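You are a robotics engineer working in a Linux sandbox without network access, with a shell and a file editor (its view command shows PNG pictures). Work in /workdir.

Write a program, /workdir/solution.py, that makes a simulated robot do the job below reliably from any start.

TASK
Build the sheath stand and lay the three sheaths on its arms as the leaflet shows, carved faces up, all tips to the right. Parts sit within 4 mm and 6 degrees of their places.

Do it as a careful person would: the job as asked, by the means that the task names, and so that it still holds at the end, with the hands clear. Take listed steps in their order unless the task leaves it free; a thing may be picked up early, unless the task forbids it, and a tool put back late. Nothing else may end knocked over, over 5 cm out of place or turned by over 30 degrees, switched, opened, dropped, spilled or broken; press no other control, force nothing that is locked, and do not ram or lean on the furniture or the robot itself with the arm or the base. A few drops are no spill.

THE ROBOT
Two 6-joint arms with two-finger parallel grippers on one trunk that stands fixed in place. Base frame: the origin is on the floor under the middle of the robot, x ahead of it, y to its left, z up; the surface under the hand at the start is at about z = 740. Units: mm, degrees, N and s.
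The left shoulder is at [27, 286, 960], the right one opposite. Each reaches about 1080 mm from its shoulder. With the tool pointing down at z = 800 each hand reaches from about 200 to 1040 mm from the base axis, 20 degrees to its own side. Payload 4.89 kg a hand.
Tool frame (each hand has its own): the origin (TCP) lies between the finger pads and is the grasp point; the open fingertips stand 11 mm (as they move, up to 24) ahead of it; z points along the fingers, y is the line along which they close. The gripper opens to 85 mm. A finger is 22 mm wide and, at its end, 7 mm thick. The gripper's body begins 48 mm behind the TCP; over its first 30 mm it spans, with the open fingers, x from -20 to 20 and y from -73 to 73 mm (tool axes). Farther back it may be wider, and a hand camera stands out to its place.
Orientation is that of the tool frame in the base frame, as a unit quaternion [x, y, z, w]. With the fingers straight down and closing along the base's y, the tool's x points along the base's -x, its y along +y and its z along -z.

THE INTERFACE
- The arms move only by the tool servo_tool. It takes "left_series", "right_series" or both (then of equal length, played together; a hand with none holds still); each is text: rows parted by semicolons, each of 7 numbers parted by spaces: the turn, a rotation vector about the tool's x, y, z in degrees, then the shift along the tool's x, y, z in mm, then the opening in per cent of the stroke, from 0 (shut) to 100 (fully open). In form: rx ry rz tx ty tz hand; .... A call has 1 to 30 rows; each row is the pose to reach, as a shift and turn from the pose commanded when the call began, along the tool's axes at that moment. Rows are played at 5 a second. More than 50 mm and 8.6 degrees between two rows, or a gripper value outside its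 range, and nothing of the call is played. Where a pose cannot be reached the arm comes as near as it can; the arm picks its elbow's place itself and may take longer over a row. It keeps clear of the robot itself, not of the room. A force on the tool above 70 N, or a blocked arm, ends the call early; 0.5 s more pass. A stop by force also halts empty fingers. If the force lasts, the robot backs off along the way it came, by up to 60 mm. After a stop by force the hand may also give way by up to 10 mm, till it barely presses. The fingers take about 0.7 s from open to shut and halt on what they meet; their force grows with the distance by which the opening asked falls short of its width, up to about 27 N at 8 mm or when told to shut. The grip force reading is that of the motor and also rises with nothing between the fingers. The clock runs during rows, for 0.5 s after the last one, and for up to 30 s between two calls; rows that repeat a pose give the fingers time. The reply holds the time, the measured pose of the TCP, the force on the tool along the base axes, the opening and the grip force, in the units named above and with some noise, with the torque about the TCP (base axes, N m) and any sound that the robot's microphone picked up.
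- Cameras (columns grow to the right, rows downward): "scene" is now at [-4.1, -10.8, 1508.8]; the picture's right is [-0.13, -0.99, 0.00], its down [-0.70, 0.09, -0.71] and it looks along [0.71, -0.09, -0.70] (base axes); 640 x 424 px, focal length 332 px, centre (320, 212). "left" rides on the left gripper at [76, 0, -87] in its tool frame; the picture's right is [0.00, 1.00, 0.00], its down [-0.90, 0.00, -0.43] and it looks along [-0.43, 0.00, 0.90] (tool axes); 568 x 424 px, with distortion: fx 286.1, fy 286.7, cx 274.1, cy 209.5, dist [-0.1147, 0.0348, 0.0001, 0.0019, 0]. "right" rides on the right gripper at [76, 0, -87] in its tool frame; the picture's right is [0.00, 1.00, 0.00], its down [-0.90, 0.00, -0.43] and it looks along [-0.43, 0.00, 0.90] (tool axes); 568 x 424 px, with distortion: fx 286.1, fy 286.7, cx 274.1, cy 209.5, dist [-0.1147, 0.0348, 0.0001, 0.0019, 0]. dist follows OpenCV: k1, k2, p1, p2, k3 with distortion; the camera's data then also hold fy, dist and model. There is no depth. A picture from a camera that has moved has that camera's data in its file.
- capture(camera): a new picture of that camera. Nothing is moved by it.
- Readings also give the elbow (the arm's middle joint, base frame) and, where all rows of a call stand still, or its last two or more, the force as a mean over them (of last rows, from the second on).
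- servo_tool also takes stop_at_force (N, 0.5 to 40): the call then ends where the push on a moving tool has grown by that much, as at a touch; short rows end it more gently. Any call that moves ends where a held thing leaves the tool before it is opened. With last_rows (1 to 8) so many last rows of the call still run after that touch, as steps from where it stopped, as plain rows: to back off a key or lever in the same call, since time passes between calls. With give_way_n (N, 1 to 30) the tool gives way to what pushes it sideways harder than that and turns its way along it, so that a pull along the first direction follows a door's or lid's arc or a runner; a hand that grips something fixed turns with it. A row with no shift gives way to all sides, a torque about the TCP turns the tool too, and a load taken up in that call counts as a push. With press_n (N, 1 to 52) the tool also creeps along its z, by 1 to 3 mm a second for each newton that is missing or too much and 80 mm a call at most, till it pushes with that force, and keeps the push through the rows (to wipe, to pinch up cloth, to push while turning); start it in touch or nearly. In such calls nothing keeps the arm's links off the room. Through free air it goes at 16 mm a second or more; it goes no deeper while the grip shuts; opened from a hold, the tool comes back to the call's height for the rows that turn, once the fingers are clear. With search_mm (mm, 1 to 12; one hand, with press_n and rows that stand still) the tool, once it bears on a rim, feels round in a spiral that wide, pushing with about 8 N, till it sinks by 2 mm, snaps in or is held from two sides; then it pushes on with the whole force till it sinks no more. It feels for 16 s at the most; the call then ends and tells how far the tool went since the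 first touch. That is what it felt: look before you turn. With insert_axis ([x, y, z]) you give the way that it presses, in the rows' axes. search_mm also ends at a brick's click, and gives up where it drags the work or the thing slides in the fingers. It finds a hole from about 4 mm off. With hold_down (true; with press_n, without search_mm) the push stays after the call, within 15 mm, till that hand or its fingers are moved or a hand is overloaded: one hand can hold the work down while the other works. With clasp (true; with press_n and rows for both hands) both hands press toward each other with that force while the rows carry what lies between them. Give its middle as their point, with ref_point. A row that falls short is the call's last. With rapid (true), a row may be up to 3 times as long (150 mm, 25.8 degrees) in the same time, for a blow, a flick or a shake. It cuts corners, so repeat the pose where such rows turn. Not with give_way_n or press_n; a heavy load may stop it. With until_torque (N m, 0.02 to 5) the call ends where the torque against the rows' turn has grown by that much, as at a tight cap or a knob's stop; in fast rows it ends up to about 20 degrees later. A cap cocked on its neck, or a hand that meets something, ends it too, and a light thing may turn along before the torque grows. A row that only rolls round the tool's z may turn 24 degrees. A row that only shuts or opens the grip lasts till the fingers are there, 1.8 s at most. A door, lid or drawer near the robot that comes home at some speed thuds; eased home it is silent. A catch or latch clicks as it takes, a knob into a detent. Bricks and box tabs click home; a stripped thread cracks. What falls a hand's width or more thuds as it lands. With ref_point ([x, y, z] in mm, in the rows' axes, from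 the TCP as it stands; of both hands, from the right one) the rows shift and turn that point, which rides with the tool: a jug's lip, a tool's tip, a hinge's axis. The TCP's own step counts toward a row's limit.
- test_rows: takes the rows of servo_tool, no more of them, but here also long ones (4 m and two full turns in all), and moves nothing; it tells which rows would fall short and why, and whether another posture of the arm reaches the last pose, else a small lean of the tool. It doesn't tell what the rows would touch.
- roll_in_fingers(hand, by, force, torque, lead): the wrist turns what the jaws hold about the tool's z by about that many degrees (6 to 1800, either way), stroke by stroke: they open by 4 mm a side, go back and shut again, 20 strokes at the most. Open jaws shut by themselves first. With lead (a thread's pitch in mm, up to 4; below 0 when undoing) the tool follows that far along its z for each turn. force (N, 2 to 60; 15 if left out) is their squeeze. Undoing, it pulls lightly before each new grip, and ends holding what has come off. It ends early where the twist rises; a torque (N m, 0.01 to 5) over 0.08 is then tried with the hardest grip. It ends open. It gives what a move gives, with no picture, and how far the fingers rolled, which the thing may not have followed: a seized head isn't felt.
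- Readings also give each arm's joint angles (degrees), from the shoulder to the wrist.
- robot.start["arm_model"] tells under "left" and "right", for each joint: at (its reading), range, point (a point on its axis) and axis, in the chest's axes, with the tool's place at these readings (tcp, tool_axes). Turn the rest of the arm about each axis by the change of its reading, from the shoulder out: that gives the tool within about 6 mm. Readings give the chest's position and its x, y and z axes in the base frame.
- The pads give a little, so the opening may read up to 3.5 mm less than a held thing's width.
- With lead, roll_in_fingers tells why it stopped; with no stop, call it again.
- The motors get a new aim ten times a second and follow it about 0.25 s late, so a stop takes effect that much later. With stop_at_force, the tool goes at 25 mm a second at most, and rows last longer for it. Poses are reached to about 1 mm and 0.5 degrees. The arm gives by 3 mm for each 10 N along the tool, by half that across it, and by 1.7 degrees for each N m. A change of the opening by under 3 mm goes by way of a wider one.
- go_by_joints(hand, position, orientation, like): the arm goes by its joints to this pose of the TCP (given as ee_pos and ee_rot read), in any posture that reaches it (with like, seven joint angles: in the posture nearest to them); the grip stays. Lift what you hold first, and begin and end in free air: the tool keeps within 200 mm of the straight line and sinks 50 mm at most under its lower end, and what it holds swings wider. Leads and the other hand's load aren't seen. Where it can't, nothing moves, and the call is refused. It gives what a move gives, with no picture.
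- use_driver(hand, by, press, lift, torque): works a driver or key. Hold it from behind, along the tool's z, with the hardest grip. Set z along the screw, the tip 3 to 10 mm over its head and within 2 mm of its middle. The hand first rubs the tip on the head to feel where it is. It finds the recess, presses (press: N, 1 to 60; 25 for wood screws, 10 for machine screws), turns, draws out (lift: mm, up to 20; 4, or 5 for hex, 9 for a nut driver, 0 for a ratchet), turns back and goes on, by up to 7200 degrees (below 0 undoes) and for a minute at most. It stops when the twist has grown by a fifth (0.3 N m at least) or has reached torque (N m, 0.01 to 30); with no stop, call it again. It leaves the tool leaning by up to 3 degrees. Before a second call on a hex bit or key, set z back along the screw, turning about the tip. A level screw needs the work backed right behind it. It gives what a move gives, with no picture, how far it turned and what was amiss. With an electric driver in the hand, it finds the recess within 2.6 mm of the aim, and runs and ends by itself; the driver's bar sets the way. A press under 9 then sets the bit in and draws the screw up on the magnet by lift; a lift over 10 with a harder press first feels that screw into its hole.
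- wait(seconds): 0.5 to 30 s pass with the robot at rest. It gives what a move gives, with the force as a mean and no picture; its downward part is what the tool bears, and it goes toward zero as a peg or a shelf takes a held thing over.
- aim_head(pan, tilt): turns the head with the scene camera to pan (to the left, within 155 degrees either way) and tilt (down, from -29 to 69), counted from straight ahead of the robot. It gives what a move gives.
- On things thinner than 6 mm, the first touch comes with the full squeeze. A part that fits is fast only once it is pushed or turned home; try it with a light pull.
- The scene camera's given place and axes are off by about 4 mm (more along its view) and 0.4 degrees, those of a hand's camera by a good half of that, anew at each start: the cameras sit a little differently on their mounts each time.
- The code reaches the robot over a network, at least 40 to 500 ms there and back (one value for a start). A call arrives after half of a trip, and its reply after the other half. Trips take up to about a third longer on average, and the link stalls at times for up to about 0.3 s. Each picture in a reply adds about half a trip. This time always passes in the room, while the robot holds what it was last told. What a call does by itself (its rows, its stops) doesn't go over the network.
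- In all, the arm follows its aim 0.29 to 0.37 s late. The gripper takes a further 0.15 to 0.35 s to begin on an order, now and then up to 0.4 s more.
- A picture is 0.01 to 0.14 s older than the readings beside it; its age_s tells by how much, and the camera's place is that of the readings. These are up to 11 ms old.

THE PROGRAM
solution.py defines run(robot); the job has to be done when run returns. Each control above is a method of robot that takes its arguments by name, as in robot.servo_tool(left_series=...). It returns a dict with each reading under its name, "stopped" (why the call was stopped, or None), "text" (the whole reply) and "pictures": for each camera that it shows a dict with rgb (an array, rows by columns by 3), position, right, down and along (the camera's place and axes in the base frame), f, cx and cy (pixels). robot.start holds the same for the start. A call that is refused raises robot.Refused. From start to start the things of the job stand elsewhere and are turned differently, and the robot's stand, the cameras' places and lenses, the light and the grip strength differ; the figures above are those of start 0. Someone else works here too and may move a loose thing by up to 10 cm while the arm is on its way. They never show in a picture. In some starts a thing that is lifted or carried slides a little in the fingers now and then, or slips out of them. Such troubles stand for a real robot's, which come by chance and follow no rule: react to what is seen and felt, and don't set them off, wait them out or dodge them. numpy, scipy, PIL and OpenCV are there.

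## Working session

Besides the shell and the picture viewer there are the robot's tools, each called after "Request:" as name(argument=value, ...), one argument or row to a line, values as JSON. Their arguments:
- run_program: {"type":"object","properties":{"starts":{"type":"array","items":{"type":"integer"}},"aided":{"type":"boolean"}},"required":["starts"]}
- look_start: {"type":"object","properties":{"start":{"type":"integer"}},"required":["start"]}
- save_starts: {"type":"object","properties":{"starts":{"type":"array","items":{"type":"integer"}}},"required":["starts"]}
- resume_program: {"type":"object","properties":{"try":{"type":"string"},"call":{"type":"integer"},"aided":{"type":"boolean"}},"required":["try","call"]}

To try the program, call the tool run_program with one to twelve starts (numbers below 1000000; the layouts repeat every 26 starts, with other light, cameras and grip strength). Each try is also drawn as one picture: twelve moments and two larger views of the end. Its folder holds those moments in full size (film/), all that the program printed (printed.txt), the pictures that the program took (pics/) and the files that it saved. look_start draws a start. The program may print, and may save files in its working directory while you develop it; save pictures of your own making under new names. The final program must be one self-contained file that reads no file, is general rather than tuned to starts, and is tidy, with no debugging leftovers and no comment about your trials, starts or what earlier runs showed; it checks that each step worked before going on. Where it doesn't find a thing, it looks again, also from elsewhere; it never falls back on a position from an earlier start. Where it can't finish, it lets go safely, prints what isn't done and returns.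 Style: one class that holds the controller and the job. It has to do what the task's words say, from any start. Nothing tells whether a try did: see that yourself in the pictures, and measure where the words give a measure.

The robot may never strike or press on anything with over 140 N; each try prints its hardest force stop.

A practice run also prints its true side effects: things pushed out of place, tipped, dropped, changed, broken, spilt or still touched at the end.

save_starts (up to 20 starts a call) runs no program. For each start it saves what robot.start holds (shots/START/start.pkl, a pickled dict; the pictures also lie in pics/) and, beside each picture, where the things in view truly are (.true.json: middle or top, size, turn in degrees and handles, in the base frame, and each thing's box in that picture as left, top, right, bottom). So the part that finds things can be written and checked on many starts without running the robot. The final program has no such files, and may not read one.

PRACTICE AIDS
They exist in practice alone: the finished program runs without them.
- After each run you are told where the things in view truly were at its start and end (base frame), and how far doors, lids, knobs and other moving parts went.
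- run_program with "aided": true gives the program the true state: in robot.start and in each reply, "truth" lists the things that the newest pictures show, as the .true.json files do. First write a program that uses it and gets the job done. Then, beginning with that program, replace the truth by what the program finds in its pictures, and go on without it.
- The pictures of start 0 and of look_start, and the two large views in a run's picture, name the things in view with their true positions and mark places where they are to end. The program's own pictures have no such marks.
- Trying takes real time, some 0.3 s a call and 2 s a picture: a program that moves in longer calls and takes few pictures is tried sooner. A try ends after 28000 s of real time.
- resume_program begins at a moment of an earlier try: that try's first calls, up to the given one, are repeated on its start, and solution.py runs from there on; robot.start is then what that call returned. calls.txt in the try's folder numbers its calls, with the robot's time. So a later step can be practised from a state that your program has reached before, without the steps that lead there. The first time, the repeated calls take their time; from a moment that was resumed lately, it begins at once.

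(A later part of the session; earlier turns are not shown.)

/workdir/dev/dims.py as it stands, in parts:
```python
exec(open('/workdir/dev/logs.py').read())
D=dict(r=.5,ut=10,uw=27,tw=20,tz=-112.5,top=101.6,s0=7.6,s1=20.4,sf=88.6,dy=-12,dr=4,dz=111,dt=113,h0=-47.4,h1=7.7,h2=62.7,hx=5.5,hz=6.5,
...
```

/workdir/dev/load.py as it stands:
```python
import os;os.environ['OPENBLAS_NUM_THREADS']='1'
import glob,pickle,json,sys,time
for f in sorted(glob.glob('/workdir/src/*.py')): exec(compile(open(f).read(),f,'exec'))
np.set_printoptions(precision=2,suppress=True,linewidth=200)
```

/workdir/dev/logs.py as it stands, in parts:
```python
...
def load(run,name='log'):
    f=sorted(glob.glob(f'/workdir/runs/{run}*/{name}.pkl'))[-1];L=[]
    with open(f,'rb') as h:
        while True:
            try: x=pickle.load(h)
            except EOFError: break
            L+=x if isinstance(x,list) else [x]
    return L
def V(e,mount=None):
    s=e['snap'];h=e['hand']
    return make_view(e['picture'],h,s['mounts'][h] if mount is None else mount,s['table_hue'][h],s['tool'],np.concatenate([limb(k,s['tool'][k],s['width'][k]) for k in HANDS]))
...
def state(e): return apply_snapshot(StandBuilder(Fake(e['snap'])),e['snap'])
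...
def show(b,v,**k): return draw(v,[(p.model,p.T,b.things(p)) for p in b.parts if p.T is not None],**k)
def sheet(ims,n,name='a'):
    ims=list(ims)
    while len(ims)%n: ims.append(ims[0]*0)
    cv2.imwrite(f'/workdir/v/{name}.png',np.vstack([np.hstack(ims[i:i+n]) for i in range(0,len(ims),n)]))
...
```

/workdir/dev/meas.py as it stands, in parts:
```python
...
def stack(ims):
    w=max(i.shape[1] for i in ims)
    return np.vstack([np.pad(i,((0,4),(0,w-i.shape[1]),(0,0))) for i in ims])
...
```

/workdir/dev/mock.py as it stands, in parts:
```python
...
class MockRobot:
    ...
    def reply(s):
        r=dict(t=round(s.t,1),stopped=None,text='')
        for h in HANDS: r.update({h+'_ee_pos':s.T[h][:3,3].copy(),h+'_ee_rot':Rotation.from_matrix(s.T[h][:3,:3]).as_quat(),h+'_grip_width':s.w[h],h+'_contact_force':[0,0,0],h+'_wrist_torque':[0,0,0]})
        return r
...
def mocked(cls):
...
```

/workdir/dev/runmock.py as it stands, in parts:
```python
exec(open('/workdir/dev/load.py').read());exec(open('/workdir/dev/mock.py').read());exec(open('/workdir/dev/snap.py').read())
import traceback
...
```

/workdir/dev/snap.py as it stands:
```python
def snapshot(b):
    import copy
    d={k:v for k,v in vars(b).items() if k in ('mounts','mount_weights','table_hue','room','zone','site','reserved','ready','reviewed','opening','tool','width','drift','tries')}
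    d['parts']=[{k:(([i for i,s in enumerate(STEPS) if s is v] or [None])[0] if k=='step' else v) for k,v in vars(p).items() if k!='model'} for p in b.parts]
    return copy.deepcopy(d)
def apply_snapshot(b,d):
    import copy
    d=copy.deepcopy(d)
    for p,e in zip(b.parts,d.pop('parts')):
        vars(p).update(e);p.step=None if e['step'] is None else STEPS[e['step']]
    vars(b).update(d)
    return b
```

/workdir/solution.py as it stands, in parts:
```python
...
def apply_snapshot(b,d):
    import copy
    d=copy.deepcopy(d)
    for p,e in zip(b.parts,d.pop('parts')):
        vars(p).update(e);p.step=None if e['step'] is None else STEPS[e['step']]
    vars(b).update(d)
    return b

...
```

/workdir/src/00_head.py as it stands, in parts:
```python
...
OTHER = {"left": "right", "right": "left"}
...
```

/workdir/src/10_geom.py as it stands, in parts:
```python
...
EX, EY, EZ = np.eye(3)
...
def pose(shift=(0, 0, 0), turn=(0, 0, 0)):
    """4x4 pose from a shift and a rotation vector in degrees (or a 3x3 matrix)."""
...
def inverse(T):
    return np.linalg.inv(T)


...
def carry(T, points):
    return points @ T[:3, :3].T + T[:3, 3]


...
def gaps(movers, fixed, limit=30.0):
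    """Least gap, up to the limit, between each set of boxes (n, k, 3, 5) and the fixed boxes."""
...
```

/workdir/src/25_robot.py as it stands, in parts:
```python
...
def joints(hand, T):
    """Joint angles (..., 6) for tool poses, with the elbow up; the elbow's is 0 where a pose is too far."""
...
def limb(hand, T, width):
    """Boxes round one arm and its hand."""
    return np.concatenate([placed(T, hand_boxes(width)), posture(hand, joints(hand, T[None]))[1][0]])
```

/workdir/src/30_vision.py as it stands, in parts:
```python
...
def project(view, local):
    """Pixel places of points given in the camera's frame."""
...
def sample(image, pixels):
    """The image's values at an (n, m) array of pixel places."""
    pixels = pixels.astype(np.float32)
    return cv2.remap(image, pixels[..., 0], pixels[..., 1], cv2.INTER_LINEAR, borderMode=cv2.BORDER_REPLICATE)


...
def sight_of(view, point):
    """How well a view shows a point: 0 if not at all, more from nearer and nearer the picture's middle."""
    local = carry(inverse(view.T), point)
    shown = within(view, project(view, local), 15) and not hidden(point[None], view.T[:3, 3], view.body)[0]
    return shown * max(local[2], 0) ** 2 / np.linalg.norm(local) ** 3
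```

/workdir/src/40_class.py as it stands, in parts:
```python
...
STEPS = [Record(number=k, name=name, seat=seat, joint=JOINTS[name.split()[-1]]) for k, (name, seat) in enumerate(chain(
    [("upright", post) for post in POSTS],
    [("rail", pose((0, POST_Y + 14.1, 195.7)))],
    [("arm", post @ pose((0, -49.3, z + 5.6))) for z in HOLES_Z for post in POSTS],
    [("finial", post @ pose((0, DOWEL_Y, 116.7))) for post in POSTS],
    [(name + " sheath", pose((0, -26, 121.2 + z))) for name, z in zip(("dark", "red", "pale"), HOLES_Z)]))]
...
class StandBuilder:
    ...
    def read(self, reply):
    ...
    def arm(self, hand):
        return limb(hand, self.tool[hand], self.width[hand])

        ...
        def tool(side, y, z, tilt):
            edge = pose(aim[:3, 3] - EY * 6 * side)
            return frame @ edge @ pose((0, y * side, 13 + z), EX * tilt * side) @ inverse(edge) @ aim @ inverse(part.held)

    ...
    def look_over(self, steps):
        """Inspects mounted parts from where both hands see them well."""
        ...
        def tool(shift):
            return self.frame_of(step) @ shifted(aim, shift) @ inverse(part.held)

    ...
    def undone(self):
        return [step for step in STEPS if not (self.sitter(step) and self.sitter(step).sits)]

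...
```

```bash
cd /workdir && cat > t.py <<'E'
exec(open('/workdir/dev/logs.py').read());exec(open('/workdir/dev/mock.py').read())
for run,call in (('016_start6',392),('016_start22',None),('016_start0',532)):
    M=load(run,'marks');L=load(run)
    print([m['call'] for m in M])
    m=[m for m in M if m['call']==call][-1] if call else M[-2]
    if run.endswith('0'): m=[m for m in M if m['call']>532][0]
    r=MockRobot(6);r.T=dict(m['snap']['tool']);r.w=dict(m['snap']['width']);r.start=r.reply()
    b=apply_snapshot(mocked(StandBuilder)(r,6),m['snap'])
    f=b.follow
    def fol(h,poses,f=f,b=b):
        poses=list(poses)
        if poses:
            P=np.array(poses);q=joints(h,P);o=b.arm(OTHER[h])
            print(h,len(P),'to',P[-1][:3,3],P[-1][:3,2],'q',q[-1],'other q',joints(OTHER[h],b.tool[OTHER[h]]))
            print('   gap',np.array([gaps(limb(h,T,85)[None],o,99)[0] for T in P]).round(0))
            print('   swing',q[:,4].round(0),'\n   bend',q[:,3].round(0))
        f(h,poses)
    b.follow=fol
    b.look_over([b.undone()[0]] if b.undone() else STEPS)
E
python3 t.py
```

```text
[0, 16, 29, 42, 53, 66, 75, 75, 98, 127, 165, 187, 205, 226, 264, 289, 316, 337, 356, 392, 398, 404, 410, 430, 449, 468, 487, 506, 525, 544, 563, 582, 601, 620]
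left 25 to [ 563.29  380.   1079.95] [ 0.09  0.   -1.  ] q [-11.34  -2.7  103.29 105.49  89.02 -11.29] other q [ 27.06  61.3   30.46  98.18 113.72 -43.95]
   gap [45. 54. 74. 63. 58. 34. 30. 35. 33. 36. 38. 36. 30. 41. 56. 69. 85. 99. 99. 99. 99. 99. 99. 99. 99.]
   swing [120. 122. 123. 125. 122. 119. 116. 113. 111. 110. 108. 107. 106. 104. 103. 102. 100.  99.  97.  96.  95.  93.  92.  90.  89.] 
   bend [212. 213. 215. 216. 217. 218. 219. 219. 213. 206. 199. 193. 186. 179. 173. 166. 159. 152. 146. 139. 132. 126. 119. 112. 105.]
right 15 to [ 563.29 -380.   1079.95] [ 0.09 -0.   -1.  ] q [-11.34  -2.7  103.29 105.49  89.02 -11.29] other q [-11.34  -2.7  103.29 105.49  89.02 -11.29]
   gap [99. 99. 99. 99. 99. 99. 99. 99. 99. 99. 99. 99. 99. 99. 99.]
   swing [112. 111. 110. 108. 107. 105. 104. 102. 101.  99.  97.  95.  93.  91.  89.] 
   bend [ 98.  99.  99.  99.  99.  99. 100. 100. 101. 101. 102. 103. 104. 105. 105.]
left 17 to [824.2    3.93 913.93] [ 0.36  0.04 -0.93] q [ 22.53  49.51  59.72 128.18 100.1  -34.76] other q [-11.34  -2.7  103.29 105.49  89.02 -11.29]
   gap [99. 99. 99. 99. 99. 99. 99. 99. 99. 99. 99. 99. 99. 99. 99. 99. 99.]
   swing [ 90.  91.  91.  92.  93.  94.  95.  96.  96.  97.  98.  99. 100. 100. 100. 100. 100.] 
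   bend [107. 108. 109. 110. 112. 113. 114. 115. 117. 118. 119. 120. 122. 123. 126. 128. 128.]
right 15 to [790.76  -0.82 888.2 ] [ 0.7  -0.   -0.71] q [ 25.73  47.44  82.72 171.64 107.7   18.98] other q [ 22.53  49.51  59.72 128.18 100.1  -34.76]
   gap [ 99.  99.  99.  99.  99.  99.  95.  72.  46.  14. -18. -23. -34. -47. -47.]
   swing [ 90.  92.  93.  94.  96.  97.  98. 100. 101. 102. 104. 105. 106. 108. 108.] 
   bend [110. 115. 120. 124. 129. 134. 139. 143. 148. 153. 157. 162. 167. 172. 172.]
[0, 16, 27, 27, 47, 76, 98, 110, 112, 139, 165, 184, 208, 234, 256, 276, 296, 316, 350, 387, 421, 427]
left 27 to [ 563.29  380.   1079.95] [ 0.09  0.   -1.  ] q [-11.34  -2.7  103.29 105.49  89.02 -11.29] other q [ 29.58  56.56  27.99  92.68 124.09 -57.22]
   gap [31. 42. 56. 27. 41. 41. 31. 24. 29. 46. 52. 58. 61. 64. 70. 78. 87. 98. 99. 99. 99. 99. 99. 99. 99. 99. 99.]
   swing [121. 123. 124. 126. 123. 120. 118. 115. 112. 109. 108. 107. 106. 105. 103. 102. 101. 100.  99.  97.  96.  95.  94.  93.  91.  90.  89.] 
   bend [202. 202. 203. 204. 205. 207. 208. 210. 211. 212. 206. 200. 194. 187. 181. 175. 168. 162. 156. 150. 143. 137. 131. 124. 118. 112. 105.]
right 14 to [ 563.29 -380.   1079.95] [ 0.09 -0.   -1.  ] q [-11.34  -2.7  103.29 105.49  89.02 -11.29] other q [-11.34  -2.7  103.29 105.49  89.02 -11.29]
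   gap [99. 99. 99. 99. 99. 99. 99. 99. 99. 99. 99. 99. 99. 99.]
   swing [122. 119. 117. 114. 112. 109. 107. 104. 102.  99.  97.  94.  92.  89.] 
   bend [ 94.  95.  95.  96.  97.  98.  99. 100. 101. 102. 103. 104. 105. 105.]
left 13 to [ 752.18   -5.95 1019.45] [ 0.53 -0.22 -0.82] q [ 22.08  31.76  82.23 148.58  89.87  45.99] other q [-11.34  -2.7  103.29 105.49  89.02 -11.29]
   gap [99. 99. 99. 99. 99. 99. 99. 99. 99. 99. 99. 99. 99.]
   swing [89. 89. 89. 89. 89. 89. 90. 90. 90. 90. 90. 90. 90.] 
   bend [109. 113. 116. 120. 123. 127. 131. 134. 138. 141. 145. 149. 149.]
right 11 to [ 804.49 -157.74  985.22] [ 0.35  0.61 -0.71] q [ -1.62  32.71  88.31 146.03  51.95 -52.87] other q [ 22.08  31.76  82.23 148.58  89.87  45.99]
   gap [99. 99. 99. 99. 99. 99. 99. 88. 74. 66. 66.]
   swing [85. 82. 78. 74. 70. 67. 63. 59. 56. 52. 52.] 
   bend [110. 114. 118. 122. 126. 130. 134. 138. 142. 146. 146.]
[0, 16, 30, 41, 41, 71, 103, 140, 222, 247, 269, 293, 312, 331, 350, 358, 378, 399, 408, 428, 450, 483, 489, 525, 536, 540, 563, 586, 618]Traceback (most recent call last):
  File "/workdir/t.py", line 5, in <module>
    m=[m for m in M if m['call']==call][-1] if call else M[-2]
      ~~~~~~~~~~~~~~~~~~~~~~~~~~~~~~~~~^^^^
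IndexError: list index out of range
```

```bash
cd /workdir && sed -n '/MOUNT arm \[-75.  -21.3  65.6\] \[311/,/MOUNT arm \[ 75.  -21.3  65.6/p' runs/016_start0/printed.txt | cut -c1-170; sed -n '/MOUNT rail/,/MOUNT arm/p' runs/016_start22/printed.txt | cut -c1-200 | head -60
```

```text
MOUNT arm [-75.  -21.3  65.6] [311s c140 v40 cpu96]
  close right arm [318s c142 v41 cpu98] grip [  0.   -22.91  16.76] [ 0.    0.5  -0.87] [-1.  0.  0.] 0.48/0.5 0.76/1.0 0.70/0.5 0.78/0.8 0.77/1.0 0.66/0.5
        truth-mine [ 0.12  1.58 -0.5 ] tilt 0
     width 9.9 want 10 F [0.0, 0.3, -0.1]
     hold 0.63 moved [0.   0.45 1.26] [ 0.64 -0.02  0.03]
   align [339s c150 v43 cpu105] 0.68/0.8 0.60/0.6 part [  2.82 -33.88   1.19] [0.74 0.09 1.33]
        truth-mine [ 0.22  0.54 -0.96] tilt 1
     push 23.8 went 3.5 STOP F [-0.3, 0.4, -0.7]
     push 24.3 went 5.1 STOP F [-1.2, 0.2, -1.4]
     hold 0.69 moved [ 0.03 -0.12  0.04] [ 0.01 -0.01  0.04]
   align [352s c159 v45 cpu105] 0.70/0.8 0.57/0.5 part [  1.   -26.12   0.22] [-0.35  0.06  0.03]
        truth-mine [ 1.12  0.   -1.01] tilt 1
     push 24.9 went 4.2 STOP F [-0.5, -0.5, -0.5]
     push 24.4 went 4.0 STOP F [-1.1, -0.6, -1.0]
     hold 0.69 moved [ 0.05  0.26 -0.11] [ 0.11 -0.02  0.05]
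   align [365s c169 v47 cpu106] 0.70/0.8 0.58/0.5 part [  0.76 -24.44  -0.38] [ 0.1  -0.07  0.24]
        truth-mine [ 0.89 -0.34 -0.44] tilt 0
     push 24.1 went 4.9 STOP F [-0.4, 0.3, -0.2]
     push 24.7 went 4.5 STOP F [-0.2, -0.5, -0.5]
     hold 0.71 moved [-0.04 -0.13  0.07] [-0.2  -0.01 -0.06]
   align [378s c180 v49 cpu107] 0.71/0.8 0.59/0.5 part [ -0.19 -26.21  -1.32] [-0.1   0.33 -0.06]
        truth-mine [ 0.77  0.25 -0.48] tilt 0
     push 24.4 went 4.4 STOP F [0.0, -0.4, -0.9]
     push 23.9 went 2.9 STOP F [-0.9, -1.3, -0.5]
     hold 0.68 moved [-0.05  0.14 -0.26] [ 0.14 -0.   -0.02]
   align [388s c188 v51 cpu108] 0.69/0.8 0.60/0.5 part [ -0.86 -24.58   0.15] [ 0.45  0.1  -0.16]
        truth-mine [ 0.11  0.65 -0.95] tilt 1
     push 24.3 went 3.2 STOP F [-0.1, -0.2, -0.4]
     push 24.6 went 5.4 STOP F [0.2, 0.0, -0.2]
     hold 0.65 moved [ 0.06 -0.07  0.25] [ 0.04 -0.    0.04]
   align [402s c199 v53 cpu109] 0.68/0.8 0.61/0.5 part [  0.08 -25.18   1.36] [-0.06  0.3   0.28]
        truth-mine [ 0.49  0.17 -1.18] tilt 0
     push 24.5 went 4.1 STOP F [-0.2, -1.4, 0.0]
     push 25.0 went 5.0 STOP F [0.3, -0.1, -0.5]
     hold 0.71 moved [-0.02 -0.07  0.15] [-0.03 -0.01 -0.02]
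   align [415s c210 v55 cpu110] 0.71/0.8 0.61/0.5 part [  1.93 -25.8   -0.17] [-0.09  0.18 -0.22]
        truth-mine [ 0.5   0.19 -0.67] tilt 0
     push 23.9 went 4.3 STOP F [0.2, -0.9, -0.7]
     push 24.5 went 3.5 STOP F [-1.1, 0.1, -0.6]
!!! [430s c220 v55 cpu110] the arm does not go in ['advance', 'mount', 'mount', 'insert'] 0.71/0.8 0.61/0.5
Trouble: the arm does not go in
MOUNT arm [-75.  -21.3  65.6] [436s c222 v55 cpu110]
     hold 0.71 moved [-0.02  0.09 -0.45] [ 0.01 -0.01 -0.04]
   align [445s c226 v57 cpu114] 0.70/0.8 0.66/0.6 part [  0.34 -35.33  -0.7 ] [-0.25  0.02 -0.09]
        truth-mine [ 0.74  0.16 -0.12] tilt 0
     push 24.3 went 4.8 STOP F [-0.6, -0.6, 0.1]
     push 25.0 went 5.3 STOP F [0.5, 0.0, 0.1]
     hold 0.71 moved [-0.02  0.21 -0.1 ] [-0.11 -0.01 -0.04]
   align [455s c234 v59 cpu115] 0.71/0.8 0.63/0.5 part [  0.97 -24.84  -1.19] [-0.38 -0.04  0.15]
        truth-mine [ 0.45 -0.4  -0.73] tilt 0
     push 24.8 went 4.0 STOP F [-1.0, -0.4, 0.6]
     push 24.9 went 24.8  F [0.7, 0.7, 0.7]
     hold 0.66 moved [ 0.01 -0.08  0.19] [ 0.21 -0.02  0.  ]
   align [469s c243 v61 cpu116] 0.66/0.7 0.66/0.5 part [-0.72  0.64  0.29] [ 0.09 -0.1  -1.15]
        truth-mine [-0.23 -0.   -0.25] tilt 0
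   inspect [474s c247 v63 cpu117] 0.75/0.7 0.49/0.8 0.27/0.7 0.61/0.8 0.61/0.7 0.40/0.7
      arm True [-0.43  1.    1.14] [ 1.96 -0.78 -0.8 ]
        truth-mine [-0.37 -0.3  -0.62] tilt 2 true off seat [-0.29 -0.34 -1.6 ] dyaw -1.0
MOUNT arm [ 75.  -21.3  65.6] [474s c247 v63 cpu117]
MOUNT rail [  0.   42.1 195.7] [188s c76 v26 cpu82]
  close left rail [197s c78 v27 cpu87] grip [17.57  0.   14.58] [-0.17  0.   -0.98] [ 0. -1.  0.] 0.86/1.0
        truth-mine [0.23 0.46 0.  ] tilt 0
     width 12.1 want 12 F [0.0, 0.3, -0.1]
     hold 0.29 moved [-0.23 -0.09 -7.81] [ 0.05 -8.46 -0.24]
  close right rail [221s c89 v29 cpu91] grip [-32.08  11.79   0.  ] [ 0.17 -0.98  0.  ] [ 0.  0. -1.] 0.19/0.9 0.22/0.9 0.12/0.9 0.24/0.8 0.27/0.9 0.17/0.9
        truth-mine [ -6.56  -2.23 -10.19] tilt 37
!!! [235s c96 v29 cpu91] the fingers did not close on the rail ['advance', 'mount', 'mount', 'fetch', 'hand_over', 'close_on', 'close_on'] 0.19/0.9 0.22/0.9 0.12/0.9 0.24/0.8 0.27/0.9 0.17/0.9
Trouble: the fingers did not close on the rail
MOUNT rail [  0.   42.1 195.7] [240s c98 v29 cpu91]
     hold 0.23 moved [11.46  0.04  1.7 ] [ 0.04 -8.33 -0.01]
  close right rail [247s c102 v31 cpu94] grip [-30.    11.97   0.  ] [-0. -1.  0.] [ 0.  0. -1.] 0.16/0.9 0.13/0.9 0.15/0.9 0.16/0.9 0.12/0.9 0.15/0.9
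     push 28.1 went 27.8 STOP F [0.5, -0.3, 0.0]
!!! [258s c107 v31 cpu94] the fingers met something on their way to the rail ['advance', 'mount', 'mount', 'fetch', 'hand_over', 'close_on', 'close_on'] 0.16/0.9 0.13/0.9 0.15/0.9 0.16/0.9 0.12/0.9 0.
Trouble: the fingers met something on their way to the rail
SET DOWN rail [263s c109 v31 cpu95]
   LOST rail [266s c110 v31 cpu95] 0.16/0.9 0.13/0.9 0.15/0.9 0.16/0.9 0.12/0.9 0.15/0.9
MOUNT rail [  0.   42.1 195.7] [268s c112 v32 cpu98]
  close left rail [273s c114 v33 cpu99] grip [ 0.   19.47  0.  ] [-0. -1.  0.] [0. 0. 1.] 0.89/0.9 0.79/0.8 0.71/0.9 0.82/0.7 0.51/1.0
        truth-mine [0.04 0.87 0.  ] tilt 90
     width 25.8 want 26 F [-0.1, 0.0, -0.6]
     hold 0.81 moved [-0.17 -0.46 -0.11] [-0.13 -0.1   0.  ]
   align [296s c123 v35 cpu104] 0.81/0.7 0.82/0.6 0.81/0.3 part [-3.65  0.95 41.5 ] [  0.35  -0.18 179.68]
        truth-mine [-0.53  0.26  0.48] tilt 0
     push 30.3 went 16.8 STOP F [0.3, 0.2, 1.9]
     push 5.5 went 5.4  F [-0.3, 0.0, 0.1]
     rocked [-0.23  0.26  6.33] None
     push 6.8 went 5.5  F [-0.2, 0.5, -0.8]
     hold 0.84 moved [-0.17  0.12 -0.03] [-0.08  0.03  0.18]
   align [315s c135 v37 cpu105] 0.84/0.5 0.81/0.8 0.67/0.5 part [ 0.61 -0.17  0.91] [ -0.06  -0.07 179.83]
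        truth-mine [-0.1   0.51  0.09] tilt 0
   inspect [320s c139 v39 cpu107] 0.85/0.6
      rail True [-0.75  0.43 -0.07 -0.75  0.01 -0.11] [-0.83  0.11 -0.01]
        truth-mine [-0.47  0.48  0.09] tilt 0 true off seat [ 0.28 -1.09  0.3 ] dyaw 181.0
MOUNT arm [-75.  -21.3  65.6] [320s c139 v39 cpu107]
```

```bash
cd /workdir && cat > t.py <<'E'
exec(open('/workdir/dev/logs.py').read())
L=load('016_start22')
ims=[]
for k in (26,27,28,29,30,31):
    e=L[k];b=state(e);v=V(e);ims.append(show(b,v,scale=1))
    print(k,e['hand'],e['t'],[(t['name'],t['centre'],t['yaw'],t['tilt']) for t in e['truth'] if 'rail' in t['name']],[p.T[:3,3] for p in b.parts if p.name=='rail' and p.T is not None],e['snap']['width'])
sheet(ims,3)
E
python3 t.py; for k in 9 6 0 22; do python3 - <<E
import re
t=open('runs/016_start$k/printed.txt').read().split('MOUNT ')[1:]
print($k,[(s.split()[0],len(re.findall(r'push 2[2-9]\.\d went [0-9]\.\d STOP',s))) for s in t if s.split()[0] in('arm','upright')])
E
done
```

```text
26 left 197.3 [('stand rail', [932.0, 417.0, 753.0], -128.0, 0)] [array([932.05, 416.59, 753.  ])] {'left': 24.2, 'right': 33.0}
27 left 221.0 [('stand rail', [724.0, 104.0, 863.0], 131.0, 37)] [array([734.25, 108.03, 879.84])] {'left': 12.1, 'right': 37.7}
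28 right 221.0 [('stand rail', [724.0, 104.0, 863.0], 131.0, 37)] [array([734.25, 108.03, 879.84])] {'left': 12.1, 'right': 37.7}
29 left 247.2 [('stand rail', [728.0, 105.0, 862.0], 136.0, 25)] [array([733.25, 107.66, 880.48])] {'left': 12.3, 'right': 38.0}
30 right 247.2 [('stand rail', [728.0, 105.0, 862.0], 136.0, 25)] [array([733.25, 107.66, 880.48])] {'left': 12.3, 'right': 38.0}
31 left 267.9 [('stand rail', [732.0, 148.0, 746.0], -160.0, 90)] [] {'left': 85.2, 'right': 38.0}
9 [('upright', 2), ('upright', 0), ('arm', 1), ('arm', 0), ('arm', 0), ('arm', 0), ('arm', 0), ('arm', 0)]
6 [('upright', 0), ('upright', 0), ('arm', 1), ('arm', 0), ('arm', 0), ('arm', 4), ('arm', 1), ('arm', 1)]
0 [('upright', 0), ('upright', 1), ('arm', 14), ('arm', 3), ('arm', 0), ('arm', 0), ('arm', 0), ('arm', 0), ('arm', 0)]
22 [('upright', 0), ('upright', 0), ('arm', 1), ('arm', 0), ('arm', 0), ('arm', 0), ('arm', 0), ('arm', 0)]
```

View /workdir/v/a.png

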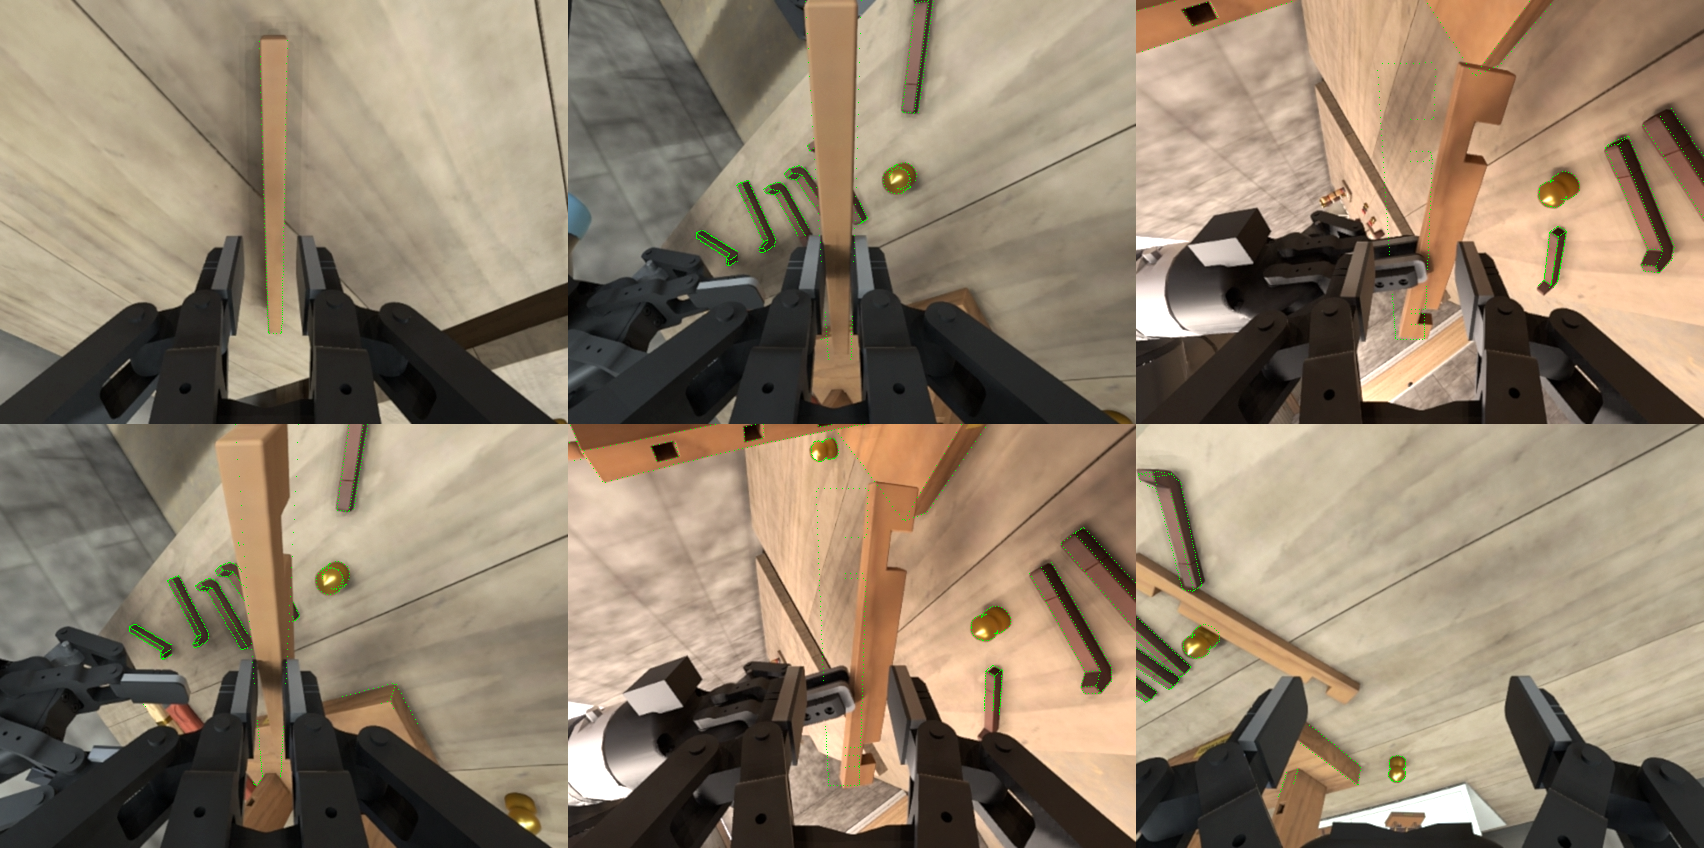

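```bash
cd /workdir && cat > t.py <<'E'
exec(open('/workdir/dev/logs.py').read())
def rect(v,T,half,z=9.7,s=3):
    g=np.stack(np.meshgrid(np.arange(-150,150,1/s),np.arange(30,-30,-1/s),[z]),-1)[:,:,0]
    return sample(v.rgb,project(v,carry(inverse(v.T)@T,g)))[:,:,::-1]
ims=[]
for run,ks in (('016_start9',(107,116,127,129,136,137,144,145,150,151)),('016_start6',(106,113,114,8)),('016_start22',(94,103,112,122,123))):
    L=load(run)
    for k in ks:
        e=L[k];b=state(e);v=V(e)
        ps=[p for p in b.parts if 'sheath' in p.name and p.T is not None]
        p=max(ps,key=lambda p:sight_of(v,p.T[:3,3])*(1+p.T[2,3]-740))
        up=np.sign(carry(inverse(p.T),v.T[:3,3])[2])
        im=rect(v,p.T@pose(turn=EX*180*(up<0)),0).copy();cv2.putText(im,f'{run[4:]} {k} {p.name} up{up}',(5,15),0,.5,(255,255,255));ims.append(im)
sheet(ims,2)
E
python3 t.py
```

```text
(no output)
```

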